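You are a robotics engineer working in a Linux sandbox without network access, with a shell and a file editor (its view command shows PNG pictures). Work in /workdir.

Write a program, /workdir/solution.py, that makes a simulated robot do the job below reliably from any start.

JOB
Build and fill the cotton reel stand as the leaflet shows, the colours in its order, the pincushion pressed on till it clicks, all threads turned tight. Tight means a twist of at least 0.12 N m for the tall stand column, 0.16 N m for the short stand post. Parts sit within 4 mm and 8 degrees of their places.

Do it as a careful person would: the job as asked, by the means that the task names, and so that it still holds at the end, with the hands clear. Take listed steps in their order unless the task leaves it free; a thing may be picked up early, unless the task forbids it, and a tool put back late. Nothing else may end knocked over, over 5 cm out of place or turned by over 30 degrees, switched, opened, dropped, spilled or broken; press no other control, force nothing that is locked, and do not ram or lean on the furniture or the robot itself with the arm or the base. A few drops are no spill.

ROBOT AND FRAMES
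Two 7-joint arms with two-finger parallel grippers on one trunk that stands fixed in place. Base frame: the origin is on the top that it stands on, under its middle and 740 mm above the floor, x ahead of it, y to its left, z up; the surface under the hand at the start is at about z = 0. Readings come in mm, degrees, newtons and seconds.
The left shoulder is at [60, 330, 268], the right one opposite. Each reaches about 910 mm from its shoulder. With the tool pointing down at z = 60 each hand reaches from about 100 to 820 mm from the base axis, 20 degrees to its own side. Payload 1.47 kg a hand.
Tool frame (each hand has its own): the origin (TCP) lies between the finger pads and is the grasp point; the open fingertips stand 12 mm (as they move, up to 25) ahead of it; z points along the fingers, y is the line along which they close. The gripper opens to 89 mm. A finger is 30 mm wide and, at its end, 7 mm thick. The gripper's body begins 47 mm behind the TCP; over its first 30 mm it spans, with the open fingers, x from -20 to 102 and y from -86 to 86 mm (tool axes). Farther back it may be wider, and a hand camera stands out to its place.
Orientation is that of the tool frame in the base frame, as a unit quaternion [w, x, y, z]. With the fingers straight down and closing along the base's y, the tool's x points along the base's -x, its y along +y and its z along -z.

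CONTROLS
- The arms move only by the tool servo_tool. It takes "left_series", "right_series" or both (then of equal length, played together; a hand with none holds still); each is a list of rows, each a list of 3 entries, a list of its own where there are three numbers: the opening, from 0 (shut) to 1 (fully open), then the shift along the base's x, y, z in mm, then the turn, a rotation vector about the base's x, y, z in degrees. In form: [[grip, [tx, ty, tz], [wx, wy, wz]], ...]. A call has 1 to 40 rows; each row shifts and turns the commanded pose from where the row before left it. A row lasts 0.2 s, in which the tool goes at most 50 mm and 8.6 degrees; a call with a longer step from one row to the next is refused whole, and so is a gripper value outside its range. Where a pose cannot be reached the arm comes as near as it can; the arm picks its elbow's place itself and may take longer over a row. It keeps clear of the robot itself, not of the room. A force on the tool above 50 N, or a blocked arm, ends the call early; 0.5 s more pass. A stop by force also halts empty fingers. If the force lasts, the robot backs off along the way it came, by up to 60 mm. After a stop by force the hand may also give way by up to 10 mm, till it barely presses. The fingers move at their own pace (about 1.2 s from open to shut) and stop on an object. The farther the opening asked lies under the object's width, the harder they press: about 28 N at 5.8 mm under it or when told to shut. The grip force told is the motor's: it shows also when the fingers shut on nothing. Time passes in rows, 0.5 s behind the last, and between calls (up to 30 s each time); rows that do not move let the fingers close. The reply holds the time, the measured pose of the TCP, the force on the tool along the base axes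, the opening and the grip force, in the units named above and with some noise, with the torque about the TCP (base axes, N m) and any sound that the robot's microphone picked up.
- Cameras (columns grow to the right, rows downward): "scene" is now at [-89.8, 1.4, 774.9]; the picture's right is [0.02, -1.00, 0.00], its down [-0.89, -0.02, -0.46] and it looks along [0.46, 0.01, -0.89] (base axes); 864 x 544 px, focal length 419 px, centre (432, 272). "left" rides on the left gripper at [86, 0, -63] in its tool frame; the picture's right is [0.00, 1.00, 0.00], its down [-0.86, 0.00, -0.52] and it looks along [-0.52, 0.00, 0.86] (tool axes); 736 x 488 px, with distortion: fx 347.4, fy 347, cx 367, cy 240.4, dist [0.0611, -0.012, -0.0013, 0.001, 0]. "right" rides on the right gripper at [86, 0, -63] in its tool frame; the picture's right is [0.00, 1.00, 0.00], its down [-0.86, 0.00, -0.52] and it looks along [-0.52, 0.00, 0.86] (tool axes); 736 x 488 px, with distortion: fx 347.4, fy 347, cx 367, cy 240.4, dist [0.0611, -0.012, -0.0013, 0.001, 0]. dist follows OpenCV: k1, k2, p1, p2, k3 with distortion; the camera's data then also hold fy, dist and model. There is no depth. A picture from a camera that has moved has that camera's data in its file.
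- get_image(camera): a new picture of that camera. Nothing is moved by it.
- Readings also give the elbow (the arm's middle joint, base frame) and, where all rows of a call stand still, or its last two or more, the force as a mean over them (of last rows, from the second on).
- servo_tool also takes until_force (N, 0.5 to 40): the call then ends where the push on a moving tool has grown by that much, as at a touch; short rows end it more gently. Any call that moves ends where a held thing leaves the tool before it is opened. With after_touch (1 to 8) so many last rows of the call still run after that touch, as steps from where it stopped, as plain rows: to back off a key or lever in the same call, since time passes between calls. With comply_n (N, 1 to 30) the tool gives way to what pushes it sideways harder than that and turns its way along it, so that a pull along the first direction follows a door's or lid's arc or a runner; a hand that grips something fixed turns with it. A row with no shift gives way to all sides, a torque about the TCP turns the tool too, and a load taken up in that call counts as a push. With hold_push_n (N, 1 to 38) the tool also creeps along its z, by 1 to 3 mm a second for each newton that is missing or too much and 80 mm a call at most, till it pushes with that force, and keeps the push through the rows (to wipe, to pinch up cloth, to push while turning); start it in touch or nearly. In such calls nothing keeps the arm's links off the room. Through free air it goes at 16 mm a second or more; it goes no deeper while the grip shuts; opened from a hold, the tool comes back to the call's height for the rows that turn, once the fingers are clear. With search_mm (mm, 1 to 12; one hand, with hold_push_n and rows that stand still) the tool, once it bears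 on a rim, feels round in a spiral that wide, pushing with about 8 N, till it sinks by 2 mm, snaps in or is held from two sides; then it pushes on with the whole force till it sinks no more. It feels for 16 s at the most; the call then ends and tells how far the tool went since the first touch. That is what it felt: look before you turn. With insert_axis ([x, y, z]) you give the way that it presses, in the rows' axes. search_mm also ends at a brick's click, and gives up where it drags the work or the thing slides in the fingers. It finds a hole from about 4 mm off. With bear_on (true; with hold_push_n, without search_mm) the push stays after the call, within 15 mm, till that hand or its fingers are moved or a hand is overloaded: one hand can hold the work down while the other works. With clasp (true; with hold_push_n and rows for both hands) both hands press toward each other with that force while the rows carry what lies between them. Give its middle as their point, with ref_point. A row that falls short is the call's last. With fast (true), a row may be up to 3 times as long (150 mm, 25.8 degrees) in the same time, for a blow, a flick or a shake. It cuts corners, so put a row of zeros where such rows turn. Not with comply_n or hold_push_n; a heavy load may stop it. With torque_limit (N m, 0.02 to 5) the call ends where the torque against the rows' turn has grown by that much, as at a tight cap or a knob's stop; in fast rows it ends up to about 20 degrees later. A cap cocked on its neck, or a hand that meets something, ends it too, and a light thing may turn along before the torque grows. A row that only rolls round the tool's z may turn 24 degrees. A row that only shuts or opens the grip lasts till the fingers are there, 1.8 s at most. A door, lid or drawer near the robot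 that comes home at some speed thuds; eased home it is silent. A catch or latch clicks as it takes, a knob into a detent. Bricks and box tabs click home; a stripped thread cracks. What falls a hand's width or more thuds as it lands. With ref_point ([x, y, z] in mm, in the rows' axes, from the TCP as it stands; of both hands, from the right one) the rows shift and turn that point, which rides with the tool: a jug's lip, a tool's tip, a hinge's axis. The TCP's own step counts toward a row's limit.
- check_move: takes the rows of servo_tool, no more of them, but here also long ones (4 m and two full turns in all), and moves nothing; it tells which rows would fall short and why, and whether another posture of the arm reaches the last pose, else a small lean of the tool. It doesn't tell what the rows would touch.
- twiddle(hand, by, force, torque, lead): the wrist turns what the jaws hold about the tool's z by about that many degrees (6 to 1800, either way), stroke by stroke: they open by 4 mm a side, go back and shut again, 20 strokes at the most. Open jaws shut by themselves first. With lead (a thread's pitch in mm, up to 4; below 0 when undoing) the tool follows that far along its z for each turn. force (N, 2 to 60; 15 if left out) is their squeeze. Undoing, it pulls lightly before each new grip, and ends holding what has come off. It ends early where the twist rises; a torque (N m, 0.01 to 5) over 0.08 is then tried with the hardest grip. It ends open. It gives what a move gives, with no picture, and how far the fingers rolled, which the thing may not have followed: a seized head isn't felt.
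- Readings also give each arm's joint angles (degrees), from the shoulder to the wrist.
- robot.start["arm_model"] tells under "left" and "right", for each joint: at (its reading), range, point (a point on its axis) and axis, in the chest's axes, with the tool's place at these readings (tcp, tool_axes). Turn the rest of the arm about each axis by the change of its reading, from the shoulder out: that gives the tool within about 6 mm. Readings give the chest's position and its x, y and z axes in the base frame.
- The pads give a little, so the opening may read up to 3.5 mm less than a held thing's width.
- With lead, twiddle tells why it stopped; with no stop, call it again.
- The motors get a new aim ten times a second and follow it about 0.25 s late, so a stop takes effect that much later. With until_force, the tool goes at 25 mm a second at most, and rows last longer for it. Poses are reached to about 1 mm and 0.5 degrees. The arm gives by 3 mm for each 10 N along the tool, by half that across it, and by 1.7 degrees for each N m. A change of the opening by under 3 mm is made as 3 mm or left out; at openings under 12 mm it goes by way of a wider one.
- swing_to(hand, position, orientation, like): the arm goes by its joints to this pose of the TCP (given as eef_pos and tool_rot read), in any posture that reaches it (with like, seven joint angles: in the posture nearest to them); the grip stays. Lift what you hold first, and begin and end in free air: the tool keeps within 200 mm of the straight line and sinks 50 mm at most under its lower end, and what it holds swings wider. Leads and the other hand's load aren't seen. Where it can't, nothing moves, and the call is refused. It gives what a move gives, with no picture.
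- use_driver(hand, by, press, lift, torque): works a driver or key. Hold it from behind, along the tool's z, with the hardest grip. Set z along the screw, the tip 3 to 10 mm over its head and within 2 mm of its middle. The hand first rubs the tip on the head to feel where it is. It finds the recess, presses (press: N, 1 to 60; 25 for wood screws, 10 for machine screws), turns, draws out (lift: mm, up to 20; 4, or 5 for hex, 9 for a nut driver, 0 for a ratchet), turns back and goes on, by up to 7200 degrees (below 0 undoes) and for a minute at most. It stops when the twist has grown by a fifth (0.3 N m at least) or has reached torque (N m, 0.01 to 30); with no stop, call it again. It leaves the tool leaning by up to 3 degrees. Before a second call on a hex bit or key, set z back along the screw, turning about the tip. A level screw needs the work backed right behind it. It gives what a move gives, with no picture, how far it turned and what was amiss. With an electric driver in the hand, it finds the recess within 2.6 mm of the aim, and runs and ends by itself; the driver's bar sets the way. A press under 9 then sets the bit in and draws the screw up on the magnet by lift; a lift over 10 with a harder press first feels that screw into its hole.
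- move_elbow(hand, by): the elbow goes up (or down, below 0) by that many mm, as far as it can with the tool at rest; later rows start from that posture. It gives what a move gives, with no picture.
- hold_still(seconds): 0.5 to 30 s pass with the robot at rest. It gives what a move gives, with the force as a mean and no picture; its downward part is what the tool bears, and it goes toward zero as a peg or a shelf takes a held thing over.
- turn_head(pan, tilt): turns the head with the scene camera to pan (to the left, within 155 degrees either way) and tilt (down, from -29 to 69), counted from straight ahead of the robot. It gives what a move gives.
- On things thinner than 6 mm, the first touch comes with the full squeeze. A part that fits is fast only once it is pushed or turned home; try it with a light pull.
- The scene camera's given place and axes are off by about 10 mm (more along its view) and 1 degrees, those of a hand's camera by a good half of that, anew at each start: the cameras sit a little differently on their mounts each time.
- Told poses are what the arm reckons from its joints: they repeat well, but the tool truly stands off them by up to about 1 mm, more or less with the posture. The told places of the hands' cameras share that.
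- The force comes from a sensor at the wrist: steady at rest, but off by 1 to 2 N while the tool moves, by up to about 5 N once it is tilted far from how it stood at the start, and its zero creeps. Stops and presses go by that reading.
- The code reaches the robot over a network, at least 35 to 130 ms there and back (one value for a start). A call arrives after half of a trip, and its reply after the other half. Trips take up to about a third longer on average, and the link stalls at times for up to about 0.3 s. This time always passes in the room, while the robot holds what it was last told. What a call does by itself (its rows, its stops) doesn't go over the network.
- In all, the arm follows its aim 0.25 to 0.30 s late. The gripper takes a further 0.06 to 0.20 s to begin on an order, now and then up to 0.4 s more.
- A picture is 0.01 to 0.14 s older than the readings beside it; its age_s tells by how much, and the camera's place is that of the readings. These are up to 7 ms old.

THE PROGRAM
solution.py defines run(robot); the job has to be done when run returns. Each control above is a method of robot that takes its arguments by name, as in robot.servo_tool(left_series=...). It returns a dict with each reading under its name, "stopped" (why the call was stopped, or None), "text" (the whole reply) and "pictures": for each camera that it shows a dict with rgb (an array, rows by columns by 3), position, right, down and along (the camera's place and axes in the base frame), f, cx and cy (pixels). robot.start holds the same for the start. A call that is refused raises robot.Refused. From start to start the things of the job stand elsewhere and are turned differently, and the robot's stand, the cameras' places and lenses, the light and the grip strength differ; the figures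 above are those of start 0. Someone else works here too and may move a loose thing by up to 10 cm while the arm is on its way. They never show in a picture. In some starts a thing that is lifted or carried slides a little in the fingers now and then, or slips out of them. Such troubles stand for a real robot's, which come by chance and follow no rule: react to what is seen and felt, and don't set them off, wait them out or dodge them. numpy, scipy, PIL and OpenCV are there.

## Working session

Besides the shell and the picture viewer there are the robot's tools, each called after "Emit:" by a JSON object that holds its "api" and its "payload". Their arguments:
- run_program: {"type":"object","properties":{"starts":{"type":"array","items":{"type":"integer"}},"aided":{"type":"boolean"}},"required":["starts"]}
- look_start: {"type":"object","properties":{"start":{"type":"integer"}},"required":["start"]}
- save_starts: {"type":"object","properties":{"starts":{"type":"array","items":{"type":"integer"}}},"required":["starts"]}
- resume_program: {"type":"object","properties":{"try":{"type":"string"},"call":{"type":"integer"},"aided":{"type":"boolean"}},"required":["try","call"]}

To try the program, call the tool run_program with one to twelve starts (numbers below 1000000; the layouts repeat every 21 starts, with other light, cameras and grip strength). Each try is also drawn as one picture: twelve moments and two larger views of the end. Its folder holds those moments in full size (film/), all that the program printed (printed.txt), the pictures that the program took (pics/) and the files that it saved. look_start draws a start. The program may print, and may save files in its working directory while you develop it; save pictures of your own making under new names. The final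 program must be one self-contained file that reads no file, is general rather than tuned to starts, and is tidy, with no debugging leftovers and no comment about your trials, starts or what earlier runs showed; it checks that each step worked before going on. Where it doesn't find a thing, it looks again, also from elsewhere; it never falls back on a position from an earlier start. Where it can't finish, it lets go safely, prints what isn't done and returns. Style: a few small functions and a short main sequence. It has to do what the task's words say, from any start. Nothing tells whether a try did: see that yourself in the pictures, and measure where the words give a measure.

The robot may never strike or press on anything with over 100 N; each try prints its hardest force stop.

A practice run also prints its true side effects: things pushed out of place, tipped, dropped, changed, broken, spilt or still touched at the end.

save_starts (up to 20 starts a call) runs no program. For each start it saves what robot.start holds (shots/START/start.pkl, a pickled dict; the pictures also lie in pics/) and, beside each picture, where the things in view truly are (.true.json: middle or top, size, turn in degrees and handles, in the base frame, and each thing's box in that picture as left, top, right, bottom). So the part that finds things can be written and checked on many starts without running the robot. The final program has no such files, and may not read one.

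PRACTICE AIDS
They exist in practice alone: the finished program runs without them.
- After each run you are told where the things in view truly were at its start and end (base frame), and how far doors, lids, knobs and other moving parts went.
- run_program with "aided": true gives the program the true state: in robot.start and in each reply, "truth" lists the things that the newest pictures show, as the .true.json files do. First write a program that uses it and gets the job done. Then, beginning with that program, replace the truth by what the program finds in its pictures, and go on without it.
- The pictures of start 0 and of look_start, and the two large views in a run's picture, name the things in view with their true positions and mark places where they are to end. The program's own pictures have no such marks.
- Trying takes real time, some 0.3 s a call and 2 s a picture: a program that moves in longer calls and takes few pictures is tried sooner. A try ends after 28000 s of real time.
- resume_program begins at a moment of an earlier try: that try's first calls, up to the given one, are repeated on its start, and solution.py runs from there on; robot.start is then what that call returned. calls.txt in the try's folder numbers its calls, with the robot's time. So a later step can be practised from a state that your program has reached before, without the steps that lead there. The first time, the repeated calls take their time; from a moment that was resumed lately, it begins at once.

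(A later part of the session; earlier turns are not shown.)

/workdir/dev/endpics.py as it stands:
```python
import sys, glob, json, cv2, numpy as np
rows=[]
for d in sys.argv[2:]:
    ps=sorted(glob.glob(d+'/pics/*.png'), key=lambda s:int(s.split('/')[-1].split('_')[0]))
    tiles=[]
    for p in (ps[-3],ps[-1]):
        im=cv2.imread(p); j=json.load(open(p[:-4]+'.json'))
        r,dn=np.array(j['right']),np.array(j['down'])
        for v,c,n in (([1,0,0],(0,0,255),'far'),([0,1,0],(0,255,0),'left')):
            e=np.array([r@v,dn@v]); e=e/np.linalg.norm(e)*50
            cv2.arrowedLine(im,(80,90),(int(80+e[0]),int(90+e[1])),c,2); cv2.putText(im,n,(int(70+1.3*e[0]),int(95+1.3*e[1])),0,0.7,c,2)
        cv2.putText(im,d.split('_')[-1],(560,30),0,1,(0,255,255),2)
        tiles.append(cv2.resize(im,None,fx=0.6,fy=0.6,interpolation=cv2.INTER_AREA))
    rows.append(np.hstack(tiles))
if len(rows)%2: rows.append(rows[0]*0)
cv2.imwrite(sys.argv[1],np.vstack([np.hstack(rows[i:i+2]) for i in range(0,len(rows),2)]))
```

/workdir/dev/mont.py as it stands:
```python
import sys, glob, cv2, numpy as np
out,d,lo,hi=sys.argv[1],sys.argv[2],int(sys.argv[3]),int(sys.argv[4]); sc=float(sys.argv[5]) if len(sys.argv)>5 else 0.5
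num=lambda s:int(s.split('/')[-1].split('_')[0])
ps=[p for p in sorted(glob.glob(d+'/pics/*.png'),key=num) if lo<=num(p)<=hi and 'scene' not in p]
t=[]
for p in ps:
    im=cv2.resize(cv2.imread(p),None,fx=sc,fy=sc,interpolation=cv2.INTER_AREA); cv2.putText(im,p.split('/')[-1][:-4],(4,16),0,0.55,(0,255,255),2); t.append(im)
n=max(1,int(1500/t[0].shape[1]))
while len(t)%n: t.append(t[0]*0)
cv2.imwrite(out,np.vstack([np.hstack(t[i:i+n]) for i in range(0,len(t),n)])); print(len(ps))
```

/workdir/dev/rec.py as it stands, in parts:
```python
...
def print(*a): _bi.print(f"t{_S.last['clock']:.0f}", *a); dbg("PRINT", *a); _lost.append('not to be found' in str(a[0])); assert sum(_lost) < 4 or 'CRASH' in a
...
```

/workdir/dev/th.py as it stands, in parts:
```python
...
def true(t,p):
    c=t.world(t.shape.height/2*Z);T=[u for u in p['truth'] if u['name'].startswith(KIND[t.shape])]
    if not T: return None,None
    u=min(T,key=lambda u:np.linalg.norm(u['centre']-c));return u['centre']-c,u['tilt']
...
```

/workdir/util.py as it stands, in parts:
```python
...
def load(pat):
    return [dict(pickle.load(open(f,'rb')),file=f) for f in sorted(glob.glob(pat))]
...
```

View /workdir/tmp/leaf.png

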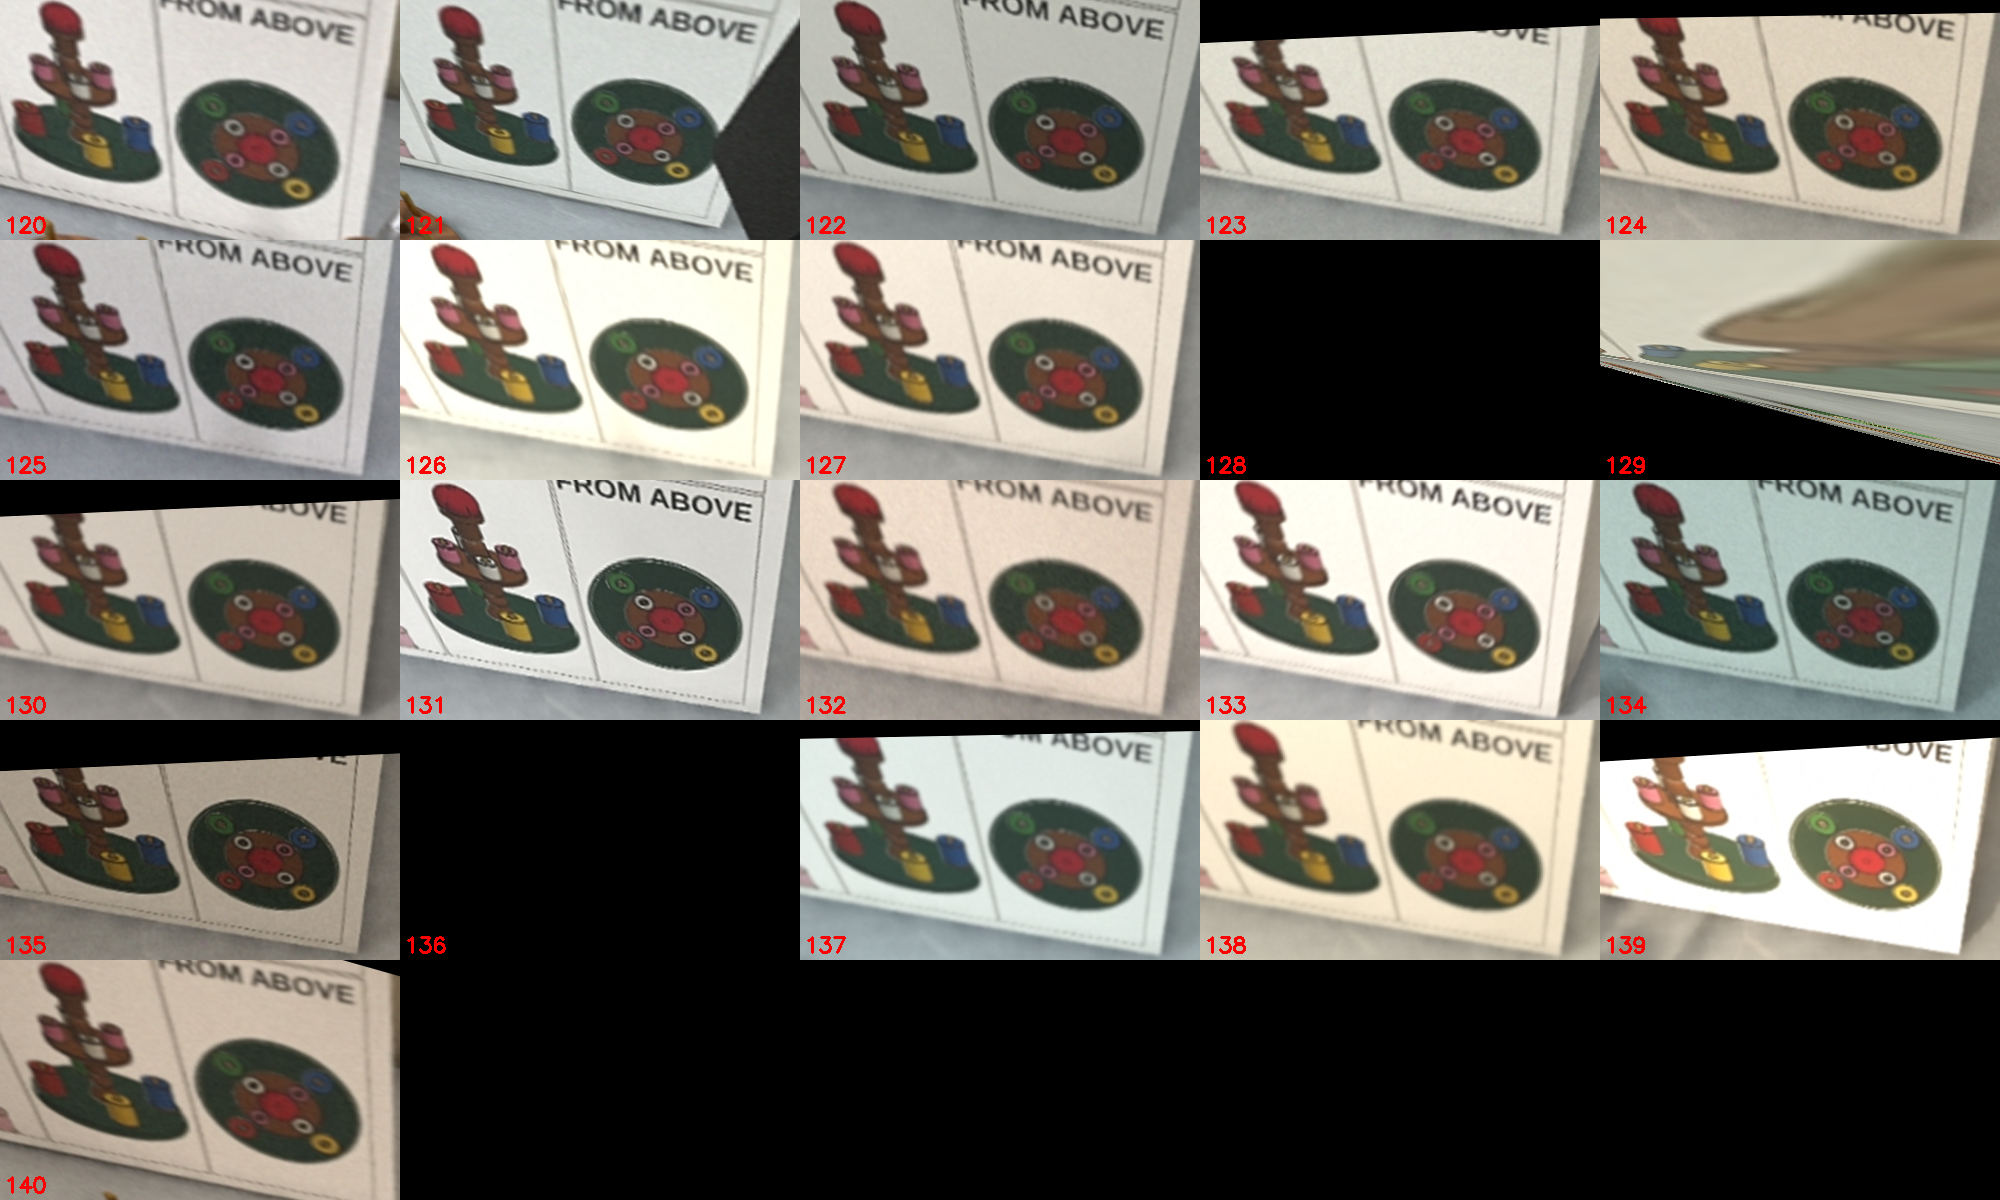

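Emit:
{"api": "run_program", "payload": {"starts": [141,142,143,144,145,146,147,148,149], "aided": false}}

```text
start 141: the program ran to its end; ended at 1120 s after 603 calls; force stops 0; side effects: none; picture: runs/072_start141/film.png
truly, at the start (base frame, mm): iron stand foot middle [287.0, 39.0, 16.0], turned 176.0 degrees; brass reel pin middle [482.0, 274.0, 37.0], turned 96.0 degrees; brass reel pin middle [486.0, 240.0, 37.0], turned 96.0 degrees; brass reel pin middle [489.0, 206.0, 37.0], turned 96.0 degrees; brass reel pin middle [493.0, 172.0, 37.0], turned 96.0 degrees; large cotton reel middle [7.0, 228.0, 21.0], turned -101.0 degrees; large cotton reel middle [285.0, 220.0, 21.0], turned 104.0 degrees; large cotton reel middle [444.0, 398.0, 21.0], turned -57.0 degrees; large cotton reel middle [196.0, 299.0, 21.0], turned 118.0 degrees; upper tier plate middle [465.0, 11.0, 21.0], turned 96.0 degrees; small cotton reel middle [254.0, -109.0, 14.0], turned -9.0 degrees; small cotton reel middle [229.0, 233.0, 14.0], turned -43.0 degrees; tall stand column middle [481.0, -98.0, 61.0], turned -73.0 degrees; short stand post middle [337.0, -205.0, 31.0], turned -34.0 degrees; pin block middle [487.0, 223.0, 11.0], turned -84.0 degrees; reel stand leaflet middle [642.0, 80.0, 133.0], turned -90.0 degrees
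truly, at the end (base frame, mm): iron stand foot middle [287.0, 39.0, 16.0], turned 176.0 degrees; brass reel pin middle [336.0, 80.0, 38.0], turned 175.0 degrees; brass reel pin middle [239.0, -3.0, 38.0], turned 176.0 degrees; brass reel pin middle [329.0, -10.0, 38.0], turned 85.0 degrees; large cotton reel middle [328.0, -9.0, 41.0], turned -46.0 degrees; large cotton reel middle [336.0, 80.0, 41.0], turned 26.0 degrees; large cotton reel middle [238.0, -3.0, 41.0], turned 69.0 degrees; upper tier plate middle [287.0, 39.0, 126.0], turned 87.0 degrees; small cotton reel middle [265.0, 64.0, 127.0], turned -6.0 degrees; small cotton reel middle [263.0, 17.0, 127.0], turned -82.0 degrees; small cotton reel middle [309.0, 15.0, 127.0], turned -82.0 degrees; small cotton reel middle [311.0, 61.0, 127.0], turned 27.0 degrees; tall stand column middle [287.0, 39.0, 81.0], turned -78.0 degrees; short stand post middle [287.0, 39.0, 162.0], turned -44.0 degrees; pincushion middle [287.0, 39.0, 202.0], turned -136.0 degrees
the stand is built

start 142: the program ran to its end; ended at 1971 s after 1058 calls; force stops 0; side effects: none; picture: runs/072_start142/film.png
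truly, at the start (base frame, mm): iron stand foot middle [228.0, 130.0, 16.0], turned -90.0 degrees; large cotton reel middle [212.0, 286.0, 21.0], turned -87.0 degrees; large cotton reel middle [283.0, 481.0, 21.0], turned 17.0 degrees; large cotton reel middle [106.0, 425.0, 21.0], turned 168.0 degrees; upper tier plate middle [395.0, 167.0, 21.0], turned 180.0 degrees; small cotton reel middle [410.0, -187.0, 14.0], turned -75.0 degrees; small cotton reel middle [64.0, 49.0, 14.0], turned 178.0 degrees; tall stand column middle [352.0, -19.0, 61.0], turned 103.0 degrees; short stand post middle [218.0, -229.0, 31.0], turned -140.0 degrees; pincushion middle [343.0, -99.0, 18.0], turned -25.0 degrees; reel stand leaflet middle [594.0, 152.0, 133.0], turned -88.0 degrees; pin block middle [290.0, 312.0, 11.0], turned -97.0 degrees
truly, at the end (base frame, mm): iron stand foot middle [228.0, 130.0, 16.0], turned -90.0 degrees; brass reel pin middle [273.0, 85.0, 38.0], turned 60.0 degrees; brass reel pin middle [183.0, 175.0, 38.0], turned 90.0 degrees; brass reel pin middle [273.0, 176.0, 38.0], turned 60.0 degrees; large cotton reel middle [273.0, 86.0, 41.0], turned -90.0 degrees; large cotton reel middle [273.0, 176.0, 41.0], turned -70.0 degrees; large cotton reel middle [183.0, 175.0, 41.0], turned -164.0 degrees; upper tier plate middle [228.0, 130.0, 126.0], turned -177.0 degrees; small cotton reel middle [252.0, 108.0, 127.0], turned -42.0 degrees; small cotton reel middle [250.0, 155.0, 127.0], turned 164.0 degrees; small cotton reel middle [205.0, 153.0, 127.0], turned 89.0 degrees; tall stand column middle [228.0, 130.0, 81.0], turned 103.0 degrees; short stand post middle [228.0, 130.0, 162.0], turned -128.0 degrees; pincushion middle [228.0, 130.0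, 202.0], turned -23.0 degrees
the foot was not where it had been
the foot was not where it had been
the foot was not where it had been
the foot is not to be found
the brass pin 3 does not go in
the brass pin 3 does not go in
the brass pin 3 is not in its place
the stand is built

start 143: the program ran to its end; ended at 1089 s after 611 calls; force stops 0; side effects: none; picture: runs/072_start143/film.png
truly, at the start (base frame, mm): iron stand foot middle [221.0, -32.0, 16.0], turned 167.0 degrees; brass reel pin middle [377.0, 218.0, 37.0], turned 77.0 degrees; brass reel pin middle [369.0, 185.0, 37.0], turned 77.0 degrees; brass reel pin middle [361.0, 152.0, 37.0], turned 77.0 degrees; brass reel pin middle [353.0, 119.0, 37.0], turned 77.0 degrees; large cotton reel middle [288.0, 186.0, 21.0], turned -91.0 degrees; large cotton reel middle [480.0, 121.0, 21.0], turned 17.0 degrees; large cotton reel middle [278.0, 335.0, 21.0], turned -176.0 degrees; large cotton reel middle [109.0, 169.0, 21.0], turned 118.0 degrees; upper tier plate middle [413.0, -34.0, 21.0], turned -58.0 degrees; small cotton reel middle [241.0, 119.0, 14.0], turned -44.0 degrees; small cotton reel middle [407.0, -145.0, 14.0], turned -104.0 degrees; small cotton reel middle [397.0, -294.0, 14.0], turned 34.0 degrees; small cotton reel middle [433.0, 62.0, 14.0], turned -86.0 degrees; pin block middle [365.0, 169.0, 11.0], turned -103.0 degrees; reel stand leaflet middle [633.0, -113.0, 133.0], turned -89.0 degrees
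truly, at the end (base frame, mm): iron stand foot middle [221.0, -32.0, 16.0], turned 167.0 degrees; brass reel pin middle [254.0, -86.0, 38.0], turned 2.0 degrees; brass reel pin middle [167.0, -66.0, 38.0], turned 64.0 degrees; brass reel pin middle [187.0, 23.0, 38.0], turned 79.0 degrees; large cotton reel middle [255.0, -85.0, 41.0], turned -59.0 degrees; large cotton reel middle [187.0, 22.0, 41.0], turned 96.0 degrees; large cotton reel middle [167.0, -66.0, 41.0], turned 31.0 degrees; upper tier plate middle [221.0, -32.0, 126.0], turned -11.0 degrees; small cotton reel middle [203.0, -4.0, 127.0], turned -13.0 degrees; small cotton reel middle [193.0, -51.0, 127.0], turned -178.0 degrees; small cotton reel middle [239.0, -59.0, 127.0], turned -10.0 degrees; small cotton reel middle [249.0, -13.0, 127.0], turned -87.0 degrees; tall stand column middle [221.0, -32.0, 81.0], turned -36.0 degrees; short stand post middle [221.0, -32.0, 162.0], turned -132.0 degrees; pincushion middle [221.0, -32.0, 202.0], turned 90.0 degrees
the stand is built

start 144: the program ran to its end; ended at 1064 s after 593 calls; force stops 0; side effects: none; picture: runs/072_start144/film.png
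truly, at the start (base frame, mm): iron stand foot middle [210.0, 93.0, 16.0], turned -114.0 degrees; brass reel pin middle [360.0, 266.0, 37.0], turned 90.0 degrees; brass reel pin middle [360.0, 232.0, 37.0], turned 90.0 degrees; brass reel pin middle [360.0, 198.0, 37.0], turned 90.0 degrees; brass reel pin middle [361.0, 164.0, 37.0], turned 90.0 degrees; large cotton reel middle [473.0, 94.0, 21.0], turned -59.0 degrees; large cotton reel middle [419.0, 100.0, 21.0], turned 177.0 degrees; large cotton reel middle [201.0, 285.0, 21.0], turned -67.0 degrees; upper tier plate middle [464.0, -217.0, 21.0], turned 109.0 degrees; small cotton reel middle [184.0, -157.0, 14.0], turned 20.0 degrees; small cotton reel middle [455.0, -106.0, 14.0], turned 155.0 degrees; small cotton reel middle [207.0, -285.0, 14.0], turned -111.0 degrees; small cotton reel middle [369.0, -194.0, 14.0], turned -149.0 degrees; tall stand column middle [492.0, 28.0, 61.0], turned 96.0 degrees; short stand post middle [351.0, -58.0, 31.0], turned -67.0 degrees; pincushion middle [313.0, -378.0, 18.0], turned 123.0 degrees
truly, at the end (base frame, mm): iron stand foot middle [210.0, 93.0, 16.0], turned -114.0 degrees; brass reel pin middle [270.0, 116.0, 38.0], turned 156.0 degrees; brass reel pin middle [187.0, 153.0, 38.0], turned 65.0 degrees; brass reel pin middle [233.0, 34.0, 38.0], turned 81.0 degrees; large cotton reel middle [232.0, 35.0, 41.0], turned -59.0 degrees; large cotton reel middle [270.0, 116.0, 41.0], turned -128.0 degrees; large cotton reel middle [187.0, 152.0, 41.0], turned 168.0 degrees; large cotton reel middle [151.0, 70.0, 41.0], turned -135.0 degrees; upper tier plate middle [209.0, 93.0, 126.0], turned -111.0 degrees; small cotton reel middle [196.0, 123.0,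 127.0], turned 11.0 degrees; small cotton reel middle [179.0, 79.0, 127.0], turned 56.0 degrees; small cotton reel middle [239.0, 107.0, 127.0], turned -128.0 degrees; short stand post middle [210.0, 93.0, 162.0], turned -96.0 degrees
the stand is built

start 145: the program ran to its end; ended at 1086 s after 604 calls; force stops 0; side effects: none; picture: runs/072_start145/film.png
truly, at the start (base frame, mm): iron stand foot middle [180.0, -12.0, 16.0], turned 12.0 degrees; brass reel pin middle [448.0, 234.0, 37.0], turned 54.0 degrees; brass reel pin middle [429.0, 206.0, 37.0], turned 54.0 degrees; brass reel pin middle [409.0, 178.0, 37.0], turned 54.0 degrees; brass reel pin middle [389.0, 151.0, 37.0], turned 54.0 degrees; large cotton reel middle [129.0, 128.0, 21.0], turned -162.0 degrees; large cotton reel middle [146.0, 215.0, 21.0], turned 116.0 degrees; large cotton reel middle [294.0, 156.0, 21.0], turned -100.0 degrees; upper tier plate middle [378.0, -49.0, 21.0], turned 34.0 degrees; small cotton reel middle [179.0, -158.0, 14.0], turned 79.0 degrees; small cotton reel middle [330.0, -253.0, 14.0], turned -95.0 degrees; small cotton reel middle [469.0, 44.0, 14.0], turned -93.0 degrees; small cotton reel middle [489.0, -159.0, 14.0], turned -26.0 degrees; tall stand column middle [253.0, -176.0, 61.0], turned -33.0 degrees; short stand post middle [205.0, -249.0, 31.0], turned 46.0 degrees; pincushion middle [474.0, -290.0, 18.0], turned -97.0 degrees
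truly, at the end (base frame, mm): iron stand foot middle [180.0, -11.0, 16.0], turned 11.0 degrees; brass reel pin middle [233.0, -47.0, 38.0], turned 42.0 degrees; brass reel pin middle [144.0, -64.0, 38.0], turned -78.0 degrees; brass reel pin middle [126.0, 25.0, 38.0], turned -48.0 degrees; brass reel pin middle [215.0, 42.0, 38.0], turned 88.0 degrees; large cotton reel middle [233.0, -46.0, 41.0], turned 135.0 degrees; large cotton reel middle [214.0, 42.0, 41.0], turned 156.0 degrees; large cotton reel middle [127.0, 24.0, 41.0], turned 108.0 degrees; large cotton reel middle [145.0, -64.0, 41.0], turned -73.0 degrees; upper tier plate middle [180.0, -11.0, 126.0], turned 104.0 degrees; small cotton reel middle [163.0, -40.0, 127.0], turned 113.0 degrees; small cotton reel middle [153.0, 6.0, 127.0], turned -37.0 degrees; small cotton reel middle [198.0, 17.0, 127.0], turned -121.0 degrees; tall stand column middle [180.0, -11.0, 81.0], turned -6.0 degrees; short stand post middle [180.0, -11.0, 162.0], turned 66.0 degrees; pincushion middle [180.0, -11.0, 202.0], turned -161.0 degrees
the stand is built

start 146: the program ran to its end; ended at 339 s after 174 calls; force stops 0; side effects: none; picture: runs/072_start146/film.png
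truly, at the start (base frame, mm): iron stand foot middle [278.0, -20.0, 16.0], turned -90.0 degrees; brass reel pin middle [454.0, 231.0, 37.0], turned 70.0 degrees; brass reel pin middle [443.0, 199.0, 37.0], turned 70.0 degrees; brass reel pin middle [431.0, 167.0, 37.0], turned 70.0 degrees; brass reel pin middle [420.0, 135.0, 37.0], turned 70.0 degrees; large cotton reel middle [311.0, 155.0, 21.0], turned 38.0 degrees; large cotton reel middle [109.0, 46.0, 21.0], turned 67.0 degrees; large cotton reel middle [171.0, 111.0, 21.0], turned 71.0 degrees; upper tier plate middle [437.0, 2.0, 21.0], turned -83.0 degrees; small cotton reel middle [396.0, -270.0, 14.0], turned -21.0 degrees; small cotton reel middle [168.0, -231.0, 14.0], turned -48.0 degrees; small cotton reel middle [472.0, -370.0, 14.0], turned 122.0 degrees; tall stand column middle [464.0, -153.0, 61.0], turned -67.0 degrees; short stand post middle [322.0, -143.0, 31.0], turned -115.0 degrees; pincushion middle [105.0, -241.0, 18.0], turned -35.0 degrees; pin block middle [437.0, 183.0, 11.0], turned -110.0 degrees
truly, at the end (base frame, mm): iron stand foot middle [278.0, -20.0, 16.0], turned -90.0 degrees; brass reel pin middle [431.0, 167.0, 37.0], turned 70.0 degrees; brass reel pin middle [420.0, 135.0, 37.0], turned 70.0 degrees; large cotton reel middle [311.0, 155.0, 21.0], turned 38.0 degrees; large cotton reel middle [109.0, 46.0, 21.0], turned 67.0 degrees; large cotton reel middle [171.0, 111.0, 21.0], turned 71.0 degrees; upper tier plate middle [295.0, 264.0, 21.0], turned 3.0 degrees; small cotton reel middle [396.0, -270.0, 14.0], turned -21.0 degrees; small cotton reel middle [168.0, -231.0, 14.0], turned -48.0 degrees; small cotton reel middle [472.0, -370.0, 14.0], turned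 122.0 degrees; tall stand column middle [483.0, -89.0, 14.0], turned 0.0 degrees; short stand post middle [322.0, -143.0, 31.0], turned -115.0 degrees; pincushion middle [105.0, -241.0, 18.0], turned -35.0 degrees
the tall stand column slipped out of the fingers
no hand can get at the tall stand column
no hand can get at the tall stand column
no hand can get at the tall stand column
no hand can get at the tall stand column
no hand can get at the tall stand column
no hand can get at the tall stand column
no hand can get at the tall stand column
not done: tall stand column, brass pin 1, brass pin 2, brass pin 3, brass pin 4, large yellow reel, large red reel, large green reel, large blue reel, upper tier plate, short stand post, small white reel 1, small white reel 2, small pink reel 1, small pink reel 2, pincushion

start 147: the program ran to its end; ended at 1215 s after 672 calls; force stops 0; side effects: none; picture: runs/072_start147/film.png
truly, at the start (base frame, mm): iron stand foot middle [271.0, -18.0, 16.0], turned -93.0 degrees; brass reel pin middle [352.0, 223.0, 37.0], turned 98.0 degrees; brass reel pin middle [357.0, 189.0, 37.0], turned 98.0 degrees; brass reel pin middle [362.0, 155.0, 37.0], turned 98.0 degrees; brass reel pin middle [367.0, 122.0, 37.0], turned 98.0 degrees; large cotton reel middle [145.0, 212.0, 21.0], turned 39.0 degrees; large cotton reel middle [267.0, 172.0, 21.0], turned -70.0 degrees; large cotton reel middle [103.0, -1.0, 21.0], turned -119.0 degrees; large cotton reel middle [372.0, 347.0, 21.0], turned -65.0 degrees; upper tier plate middle [442.0, 27.0, 21.0], turned -176.0 degrees; small cotton reel middle [349.0, -197.0, 14.0], turned 56.0 degrees; small cotton reel middle [151.0, -146.0, 14.0], turned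 -157.0 degrees; small cotton reel middle [305.0, -219.0, 14.0], turned 96.0 degrees; small cotton reel middle [295.0, -144.0, 14.0], turned 44.0 degrees; tall stand column middle [474.0, -240.0, 61.0], turned -83.0 degrees; short stand post middle [208.0, -171.0, 31.0], turned -61.0 degrees
truly, at the end (base frame, mm): iron stand foot middle [271.0, -18.0, 16.0], turned -93.0 degrees; brass reel pin middle [228.0, 30.0, 38.0], turned 102.0 degrees; brass reel pin middle [223.0, -61.0, 38.0], turned 71.0 degrees; brass reel pin middle [313.0, -65.0, 38.0], turned 55.0 degrees; large cotton reel middle [313.0, -64.0, 41.0], turned 37.0 degrees; large cotton reel middle [319.0, 24.0, 41.0], turned -148.0 degrees; large cotton reel middle [228.0, 30.0, 41.0], turned -78.0 degrees; large cotton reel middle [224.0, -60.0, 41.0], turned -53.0 degrees; upper tier plate middle [271.0, -17.0, 126.0], turned 178.0 degrees; small cotton reel middle [294.0, -42.0, 127.0], turned -7.0 degrees; small cotton reel middle [247.0, -40.0, 127.0], turned 74.0 degrees; small cotton reel middle [248.0, 6.0, 127.0], turned -162.0 degrees; small cotton reel middle [294.0, 6.0, 127.0], turned 41.0 degrees; tall stand column middle [271.0, -18.0, 81.0], turned -86.0 degrees; short stand post middle [271.0, -18.0, 162.0], turned -58.0 degrees; pincushion middle [271.0, -18.0, 202.0], turned 156.0 degrees
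the fingers missed the small white reel 2
the small white reel 2 was not where it had been
the stand is built

start 148: the program ran to its end; ended at 1079 s after 599 calls; force stops 0; side effects: none; picture: runs/072_start148/film.png
truly, at the start (base frame, mm): iron stand foot middle [272.0, -3.0, 16.0], turned -90.0 degrees; brass reel pin middle [383.0, 221.0, 37.0], turned 90.0 degrees; brass reel pin middle [383.0, 187.0, 37.0], turned 90.0 degrees; brass reel pin middle [383.0, 153.0, 37.0], turned 90.0 degrees; brass reel pin middle [383.0, 119.0, 37.0], turned 90.0 degrees; large cotton reel middle [445.0, 103.0, 21.0], turned -4.0 degrees; large cotton reel middle [478.0, 228.0, 21.0], turned -41.0 degrees; large cotton reel middle [446.0, -65.0, 21.0], turned 48.0 degrees; large cotton reel middle [217.0, 196.0, 21.0], turned 29.0 degrees; upper tier plate middle [304.0, -168.0, 21.0], turned 165.0 degrees; tall stand column middle [407.0, -257.0, 61.0], turned 121.0 degrees; short stand post middle [466.0, -180.0, 31.0], turned -116.0 degrees; pincushion middle [315.0, -372.0, 18.0], turned 169.0 degrees; pin block middle [383.0, 170.0, 11.0], turned -90.0 degrees; reel stand leaflet middle [637.0, -27.0, 133.0], turned -92.0 degrees
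truly, at the end (base frame, mm): iron stand foot middle [272.0, -3.0, 16.0], turned -90.0 degrees; brass reel pin middle [318.0, 41.0, 38.0], turned 60.0 degrees; brass reel pin middle [227.0, -49.0, 38.0], turned 75.0 degrees; brass reel pin middle [317.0, -48.0, 38.0], turned 46.0 degrees; large cotton reel middle [318.0, -49.0, 41.0], turned -49.0 degrees; large cotton reel middle [318.0, 41.0, 41.0], turned 4.0 degrees; large cotton reel middle [227.0, 41.0, 41.0], turned 31.0 degrees; large cotton reel middle [226.0, -49.0, 41.0], turned -16.0 degrees; upper tier plate middle [272.0, -3.0, 126.0], turned -179.0 degrees; small cotton reel middle [248.0, 21.0, 127.0], turned -150.0 degrees; small cotton reel middle [295.0, 21.0, 127.0], turned 34.0 degrees; small cotton reel middle [296.0, -25.0, 127.0], turned 98.0 degrees; small cotton reel middle [250.0, -27.0, 127.0], turned 3.0 degrees; tall stand column middle [272.0, -3.0, 81.0], turned 165.0 degrees; short stand post middle [272.0, -3.0, 162.0], turned -152.0 degrees
the stand is built

start 149: the program ran to its end; ended at 1248 s after 680 calls; force stops 0; side effects: none; picture: runs/072_start149/film.png
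truly, at the start (base frame, mm): iron stand foot middle [232.0, 290.0, 16.0], turned 179.0 degrees; brass reel pin middle [273.0, 592.0, 37.0], turned 89.0 degrees; brass reel pin middle [272.0, 558.0, 37.0], turned 89.0 degrees; brass reel pin middle [272.0, 524.0, 37.0], turned 89.0 degrees; brass reel pin middle [271.0, 490.0, 37.0], turned 89.0 degrees; large cotton reel middle [308.0, 102.0, 21.0], turned 44.0 degrees; large cotton reel middle [88.0, 548.0, 21.0], turned 154.0 degrees; large cotton reel middle [175.0, 558.0, 21.0], turned -144.0 degrees; large cotton reel middle [498.0, 311.0, 21.0], turned 162.0 degrees; upper tier plate middle [186.0, 472.0, 21.0], turned 177.0 degrees; small cotton reel middle [455.0, 187.0, 14.0], turned -167.0 degrees; small cotton reel middle [342.0, 160.0, 14.0], turned 80.0 degrees; small cotton reel middle [393.0, 137.0, 14.0], turned 141.0 degrees; tall stand column middle [77.0, 103.0, 61.0], turned -82.0 degrees; short stand post middle [427.0, -73.0, 31.0], turned 39.0 degrees; pincushion middle [353.0, 5.0, 18.0], turned 111.0 degrees
truly, at the end (base frame, mm): iron stand foot middle [230.0, 289.0, 16.0], turned 178.0 degrees; brass reel pin middle [277.0, 332.0, 38.0], turned 13.0 degrees; brass reel pin middle [187.0, 336.0, 38.0], turned 58.0 degrees; brass reel pin middle [273.0, 242.0, 38.0], turned 28.0 degrees; large cotton reel middle [273.0, 242.0, 41.0], turned 72.0 degrees; large cotton reel middle [278.0, 332.0, 41.0], turned 73.0 degrees; large cotton reel middle [187.0, 336.0, 41.0], turned -146.0 degrees; large cotton reel middle [183.0, 247.0, 41.0], turned -20.0 degrees; upper tier plate middle [230.0, 290.0, 126.0], turned 89.0 degrees; small cotton reel middle [254.0, 265.0, 127.0], turned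 -89.0 degrees; small cotton reel middle [253.0, 313.0, 127.0], turned -65.0 degrees; small cotton reel middle [208.0, 313.0, 127.0], turned -150.0 degrees; small cotton reel middle [206.0, 267.0, 127.0], turned 48.0 degrees; tall stand column middle [230.0, 289.0, 81.0], turned -70.0 degrees; short stand post middle [230.0, 289.0, 162.0], turned 25.0 degrees; pincushion middle [230.0, 289.0, 202.0], turned 152.0 degrees
the small pink reel 1 slipped out of the fingers
the pincushion was not where it had been
the stand is built
```

```bash
cd /workdir && python3 dev/endpics.py tmp/e.png runs/072_start14[1-5] runs/072_start14[7-9]; python3 dev/mont.py tmp/m.png runs/072_start146 88 174 0.4; sed -n 85,174p runs/072_start146/calls.txt | tr '\n' ';'
```

```text
19
85 153.8 s servo_tool;86 155.2 s servo_tool;87 156.9 s servo_tool;88 157.3 s servo_tool;89 158.5 s servo_tool;90 159.6 s servo_tool;91 160.6 s hold_still;92 160.7 s get_image;93 162.8 s swing_to;94 163.8 s hold_still;95 163.9 s get_image;96 168.6 s swing_to;97 169.6 s hold_still;98 169.7 s get_image;99 172.5 s swing_to;100 173.6 s hold_still;101 173.6 s get_image;102 178.2 s swing_to;103 180.1 s swing_to;104 181.9 s swing_to;105 184.7 s swing_to;106 186.7 s swing_to;107 189.2 s swing_to;108 190.2 s hold_still;109 190.3 s get_image;110 192.1 s swing_to;111 193.2 s hold_still;112 193.2 s get_image;113 194.9 s swing_to;114 195.9 s hold_still;115 195.9 s get_image;116 198.4 s swing_to;117 200.1 s swing_to;118 202.4 s swing_to;119 203.4 s hold_still;120 203.4 s get_image;121 205.9 s swing_to;122 206.9 s hold_still;123 207.0 s get_image;124 209.5 s swing_to;125 210.5 s hold_still;126 210.6 s get_image;127 244.2 s swing_to;128 244.9 s servo_tool;129 246.0 s hold_still;130 246.1 s get_image;131 248.2 s servo_tool;132 249.3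 s hold_still;133 249.3 s get_image;134 251.6 s servo_tool;135 252.7 s hold_still;136 252.7 s get_image;137 254.1 s servo_tool;138 255.1 s hold_still;139 255.2 s get_image;140 257.2 s servo_tool;141 258.3 s hold_still;142 258.3 s get_image;143 260.4 s servo_tool;144 261.4 s hold_still;145 261.5 s get_image;146 262.8 s servo_tool;147 263.8 s hold_still;148 263.8 s get_image;149 291.8 s swing_to;150 294.7 s swing_to;151 297.7 s swing_to;152 299.8 s swing_to;153 299.9 s check_move;154 302.0 s servo_tool;155 303.1 s hold_still;156 303.1 s get_image;157 304.4 s servo_tool;158 305.4 s hold_still;159 305.4 s get_image;160 307.7 s servo_tool;161 308.6 s servo_tool;162 310.0 s servo_tool;163 312.1 s servo_tool;164 316.2 s servo_tool;165 318.1 s swing_to;166 318.2 s check_move;167 319.7 s servo_tool;168 322.7 s servo_tool;169 324.5 s servo_tool;170 325.6 s servo_tool;171 326.6 s servo_tool;172 333.8 s servo_tool;173 336.2 s swing_to;174 339.0 s swing_to;
```

View /workdir/tmp/e.png

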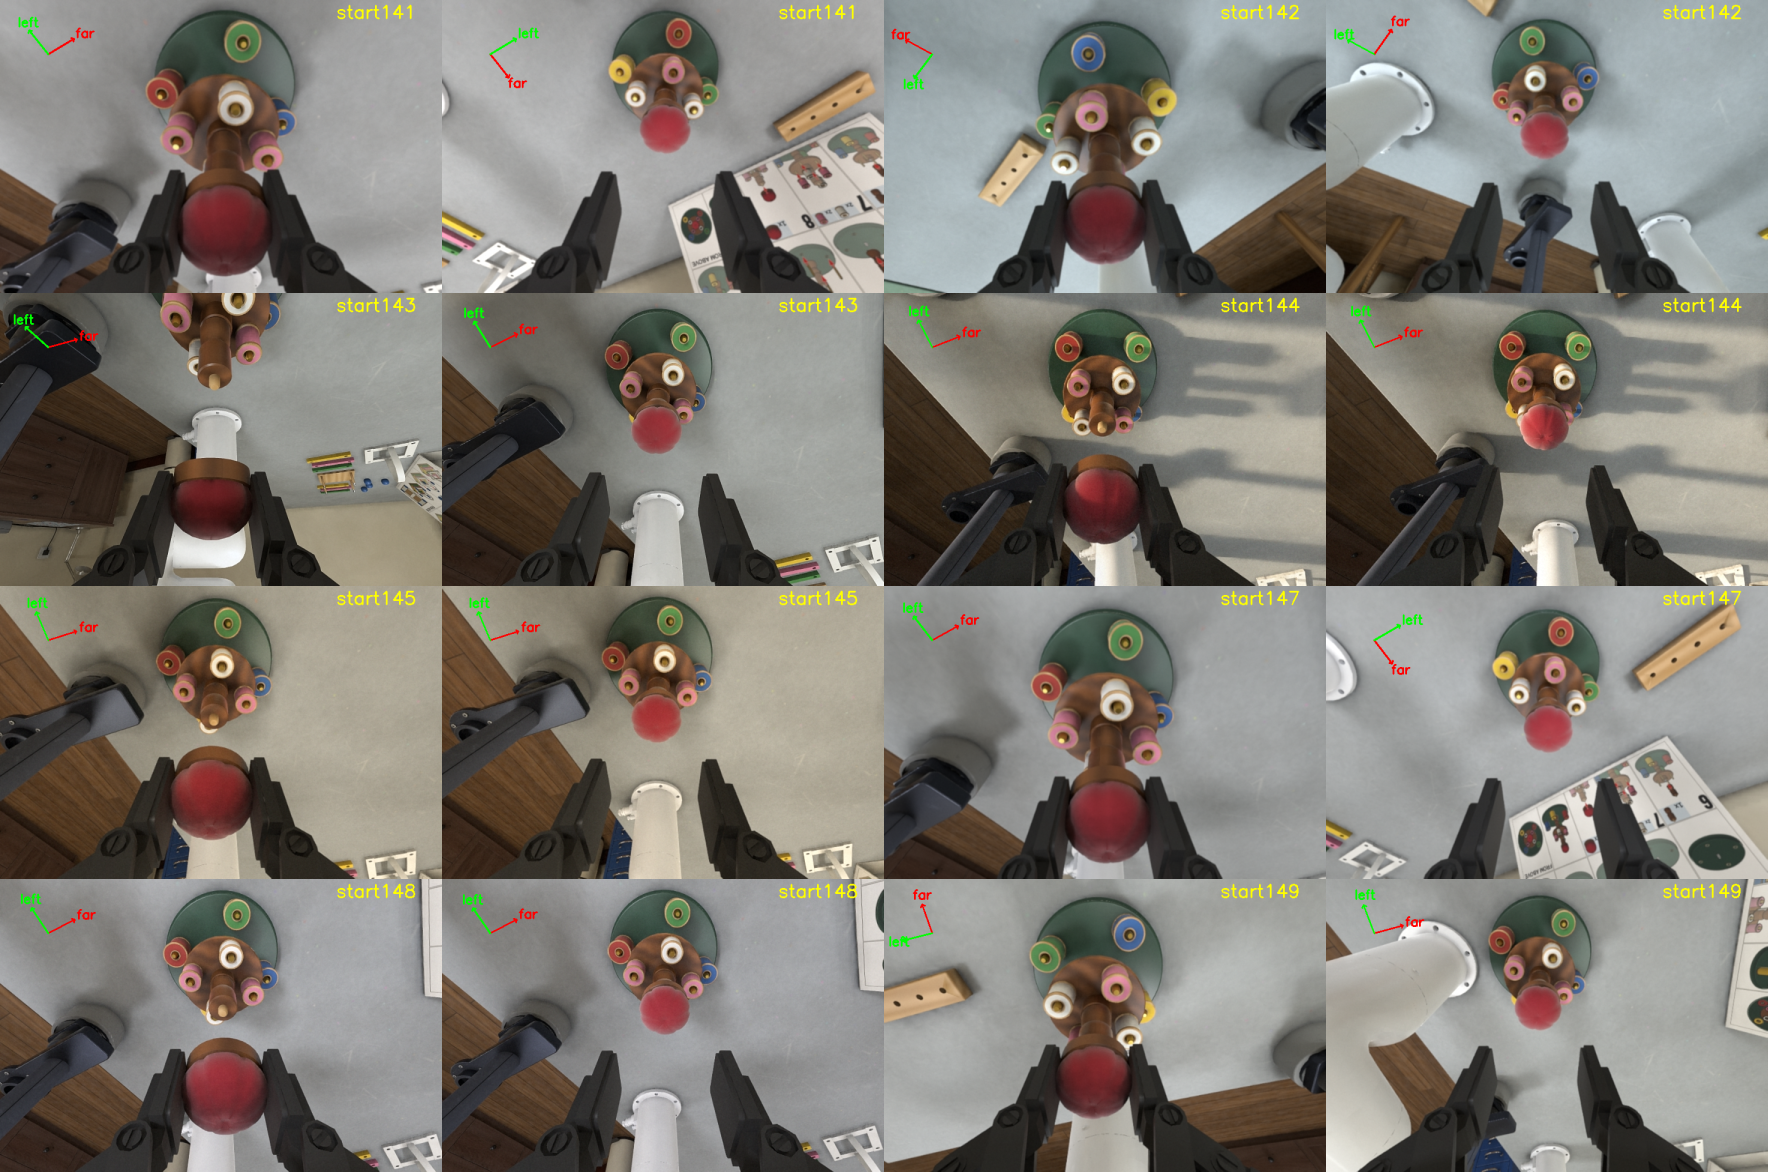

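View /workdir/tmp/m.png

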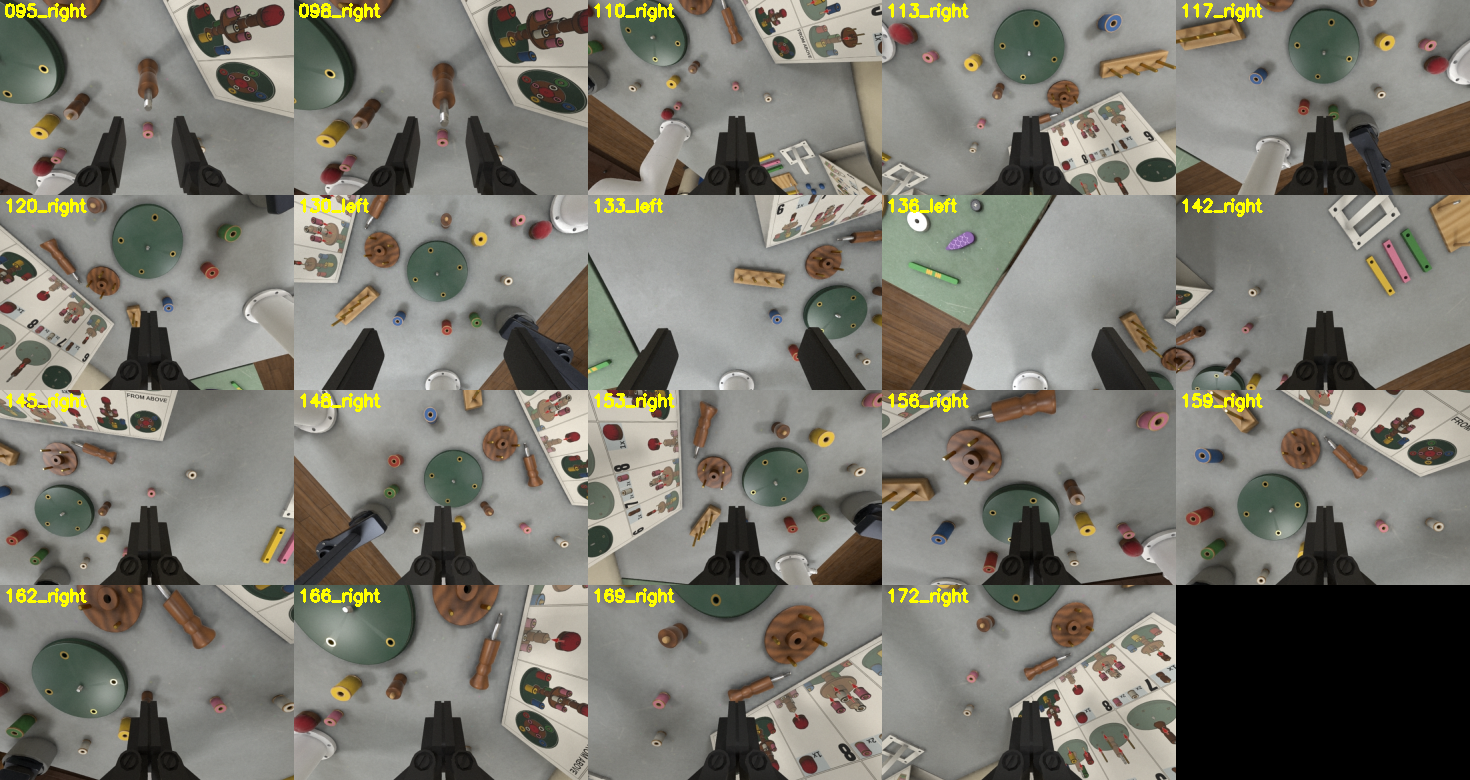

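```bash
cd /workdir && cat > tmp/lf.py <<'EOF'
import glob, json
for s in list(range(200,240))+list(range(0,60)):
    for j in glob.glob(f'shots/{s}/pics/*.true.json'):
        t=json.load(open(j)); things=t if isinstance(t,list) else t.get('things',t)
        l=[x for x in things if 'leaflet' in json.dumps(x)]
        if l:
            print(s%21,s,{k:v for k,v in l[0].items() if 'box' not in k}); break
EOF
python3 tmp/lf.py | sort -n | cut -c1-220 | awk '!seen[$1]++'; cat dev/mkresume2.py; cat dev/sub.py; python3 dev/mont.py tmp/m.png runs/072_start142 150 480 0.3; grep -n "leaflet" -r src | head
```

```text
1 211 {'name': 'reel stand leaflet', 'centre': [637.0, -27.0, 133.0], 'size': [420.0, 193.0, 265.0], 'yaw': -92.0, 'tilt': 0, 'foot_top_z': [0.0, 265.0]}
3 3 {'name': 'reel stand leaflet', 'centre': [645.0, -155.0, 133.0], 'size': [420.0, 193.0, 265.0], 'yaw': -90.0, 'tilt': 0, 'foot_top_z': [0.0, 265.0]}
6 216 {'name': 'reel stand leaflet', 'centre': [630.0, -105.0, 133.0], 'size': [420.0, 193.0, 265.0], 'yaw': -95.0, 'tilt': 0, 'foot_top_z': [0.0, 265.0]}
7 217 {'name': 'reel stand leaflet', 'centre': [596.0, 46.0, 133.0], 'size': [420.0, 193.0, 265.0], 'yaw': -91.0, 'tilt': 0, 'foot_top_z': [0.0, 265.0]}
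8 239 {'name': 'reel stand leaflet', 'centre': [642.0, -88.0, 133.0], 'size': [420.0, 193.0, 265.0], 'yaw': -90.0, 'tilt': 0, 'foot_top_z': [0.0, 265.0]}
9 9 {'name': 'reel stand leaflet', 'centre': [651.0, -20.0, 133.0], 'size': [420.0, 193.0, 265.0], 'yaw': -90.0, 'tilt': 0, 'foot_top_z': [0.0, 265.0]}
10 10 {'name': 'reel stand leaflet', 'centre': [640.0, 87.0, 133.0], 'size': [420.0, 193.0, 265.0], 'yaw': -87.0, 'tilt': 0, 'foot_top_z': [0.0, 265.0]}
11 11 {'name': 'reel stand leaflet', 'centre': [640.0, -31.0, 133.0], 'size': [420.0, 193.0, 265.0], 'yaw': -89.0, 'tilt': 0, 'foot_top_z': [0.0, 265.0]}
13 202 {'name': 'reel stand leaflet', 'centre': [642.0, -20.0, 133.0], 'size': [420.0, 193.0, 265.0], 'yaw': -90.0, 'tilt': 0, 'foot_top_z': [0.0, 265.0]}
14 203 {'name': 'reel stand leaflet', 'centre': [639.0, 60.0, 133.0], 'size': [420.0, 193.0, 265.0], 'yaw': -88.0, 'tilt': 0, 'foot_top_z': [0.0, 265.0]}
15 15 {'name': 'reel stand leaflet', 'centre': [642.0, 80.0, 133.0], 'size': [420.0, 193.0, 265.0], 'yaw': -90.0, 'tilt': 0, 'foot_top_z': [0.0, 265.0]}
16 16 {'name': 'reel stand leaflet', 'centre': [594.0, 152.0, 133.0], 'size': [420.0, 193.0, 265.0], 'yaw': -88.0, 'tilt': 0, 'foot_top_z': [0.0, 265.0]}
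"""mkresume2.py RUNDIR NSTEPS_DONE HAND -> tmp/res.py, for a run without recorder: redoes its survey from the pictures"""
import sys,glob,json,pickle,types
for f in sorted(glob.glob('/workdir/src/*.py')): exec(open(f).read())
def load_view(job,f):
    j=json.load(open(f[:-4]+'.json')); arm=job.arms['right' in f.split('/')[-1]]
    A=np.array([j[k] for k in('right','down','along')]).T
    c,s=np.cos(np.radians(31.3)),np.sin(np.radians(31.3))
    S=job.arms[0].robot.start; pic=S['pictures']['left']; B=rotation_of(S['left_tool_rot']).T@np.array([pic[k] for k in('right','down','along')]).T
    arm.R=Rotation.from_matrix(A@B.T).as_matrix(); arm.p=np.array(j['position'])-arm.R@CAMERA
    return View(arm,dict(j,rgb=cv2.imread(f)[...,::-1]))
def surveyed(d):
    job=Job(types.SimpleNamespace(start=pickle.load(open('/workdir/shots/0/start.pkl','rb'))))
    ps=[p for p in sorted(glob.glob(f'/workdir/runs/{d}/pics/*.png'),key=lambda s:int(s.split('/')[-1].split('_')[0])) if 'scene' not in p and '/000_' not in p]
    it=iter(ps)
    job.look_round=lambda *a:[load_view(job,next(it)) for _ in range(6)]
    job.look_closely=lambda *a:[load_view(job,next(it)) for _ in range(7)]
    job.survey(); return job,ps
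if __name__=='__main__':
    d,done,hand=sys.argv[1],int(sys.argv[2]),sys.argv[3]
    job,_=surveyed(d)
    for s in job.steps[:done]:
        g=job.goal(s); job.forget(s.part); s.part.move(g.p,g.R); job.foot.riders.append(s.part)
    things={t.name:(t.p.tolist(),t.R.tolist()) for t in job.others()}; mounts={a.hand:a.mount.tolist() for a in job.arms}
    print({k:np.round(v[0]).tolist() for k,v in things.items()},job.far,mounts)
    src=open('/workdir/dev/mkresume.py').read()
    p={'load':[],'hand':hand}
    exec(src[src.index("open('/workdir/tmp/res.py'"):].replace('job.far = 530',f'job.far = {job.far}'))
A,B,C,D,J=['/workdir/src/'+n for n in ('a_shapes.py','b_vision.py','c_motion.py','d_plan.py','e_job.py')]
def sub(f,a,b):
    s=open(f).read(); assert s.count(a)==1,(f,a,s.count(a)); open(f,'w').write(s.replace(a,b))
76
src/e_job.py:15:def leaflet(foot, pins):
src/e_job.py:16:    """The steps of the leaflet. The corners count anticlockwise from the far left one."""
src/e_job.py:49:        self.steps = leaflet(self.foot, pins[:])
src/d_plan.py:81:    Beyond x = far stands the leaflet, leaning back. Only for a part that has strayed there does the hand follow."""
```

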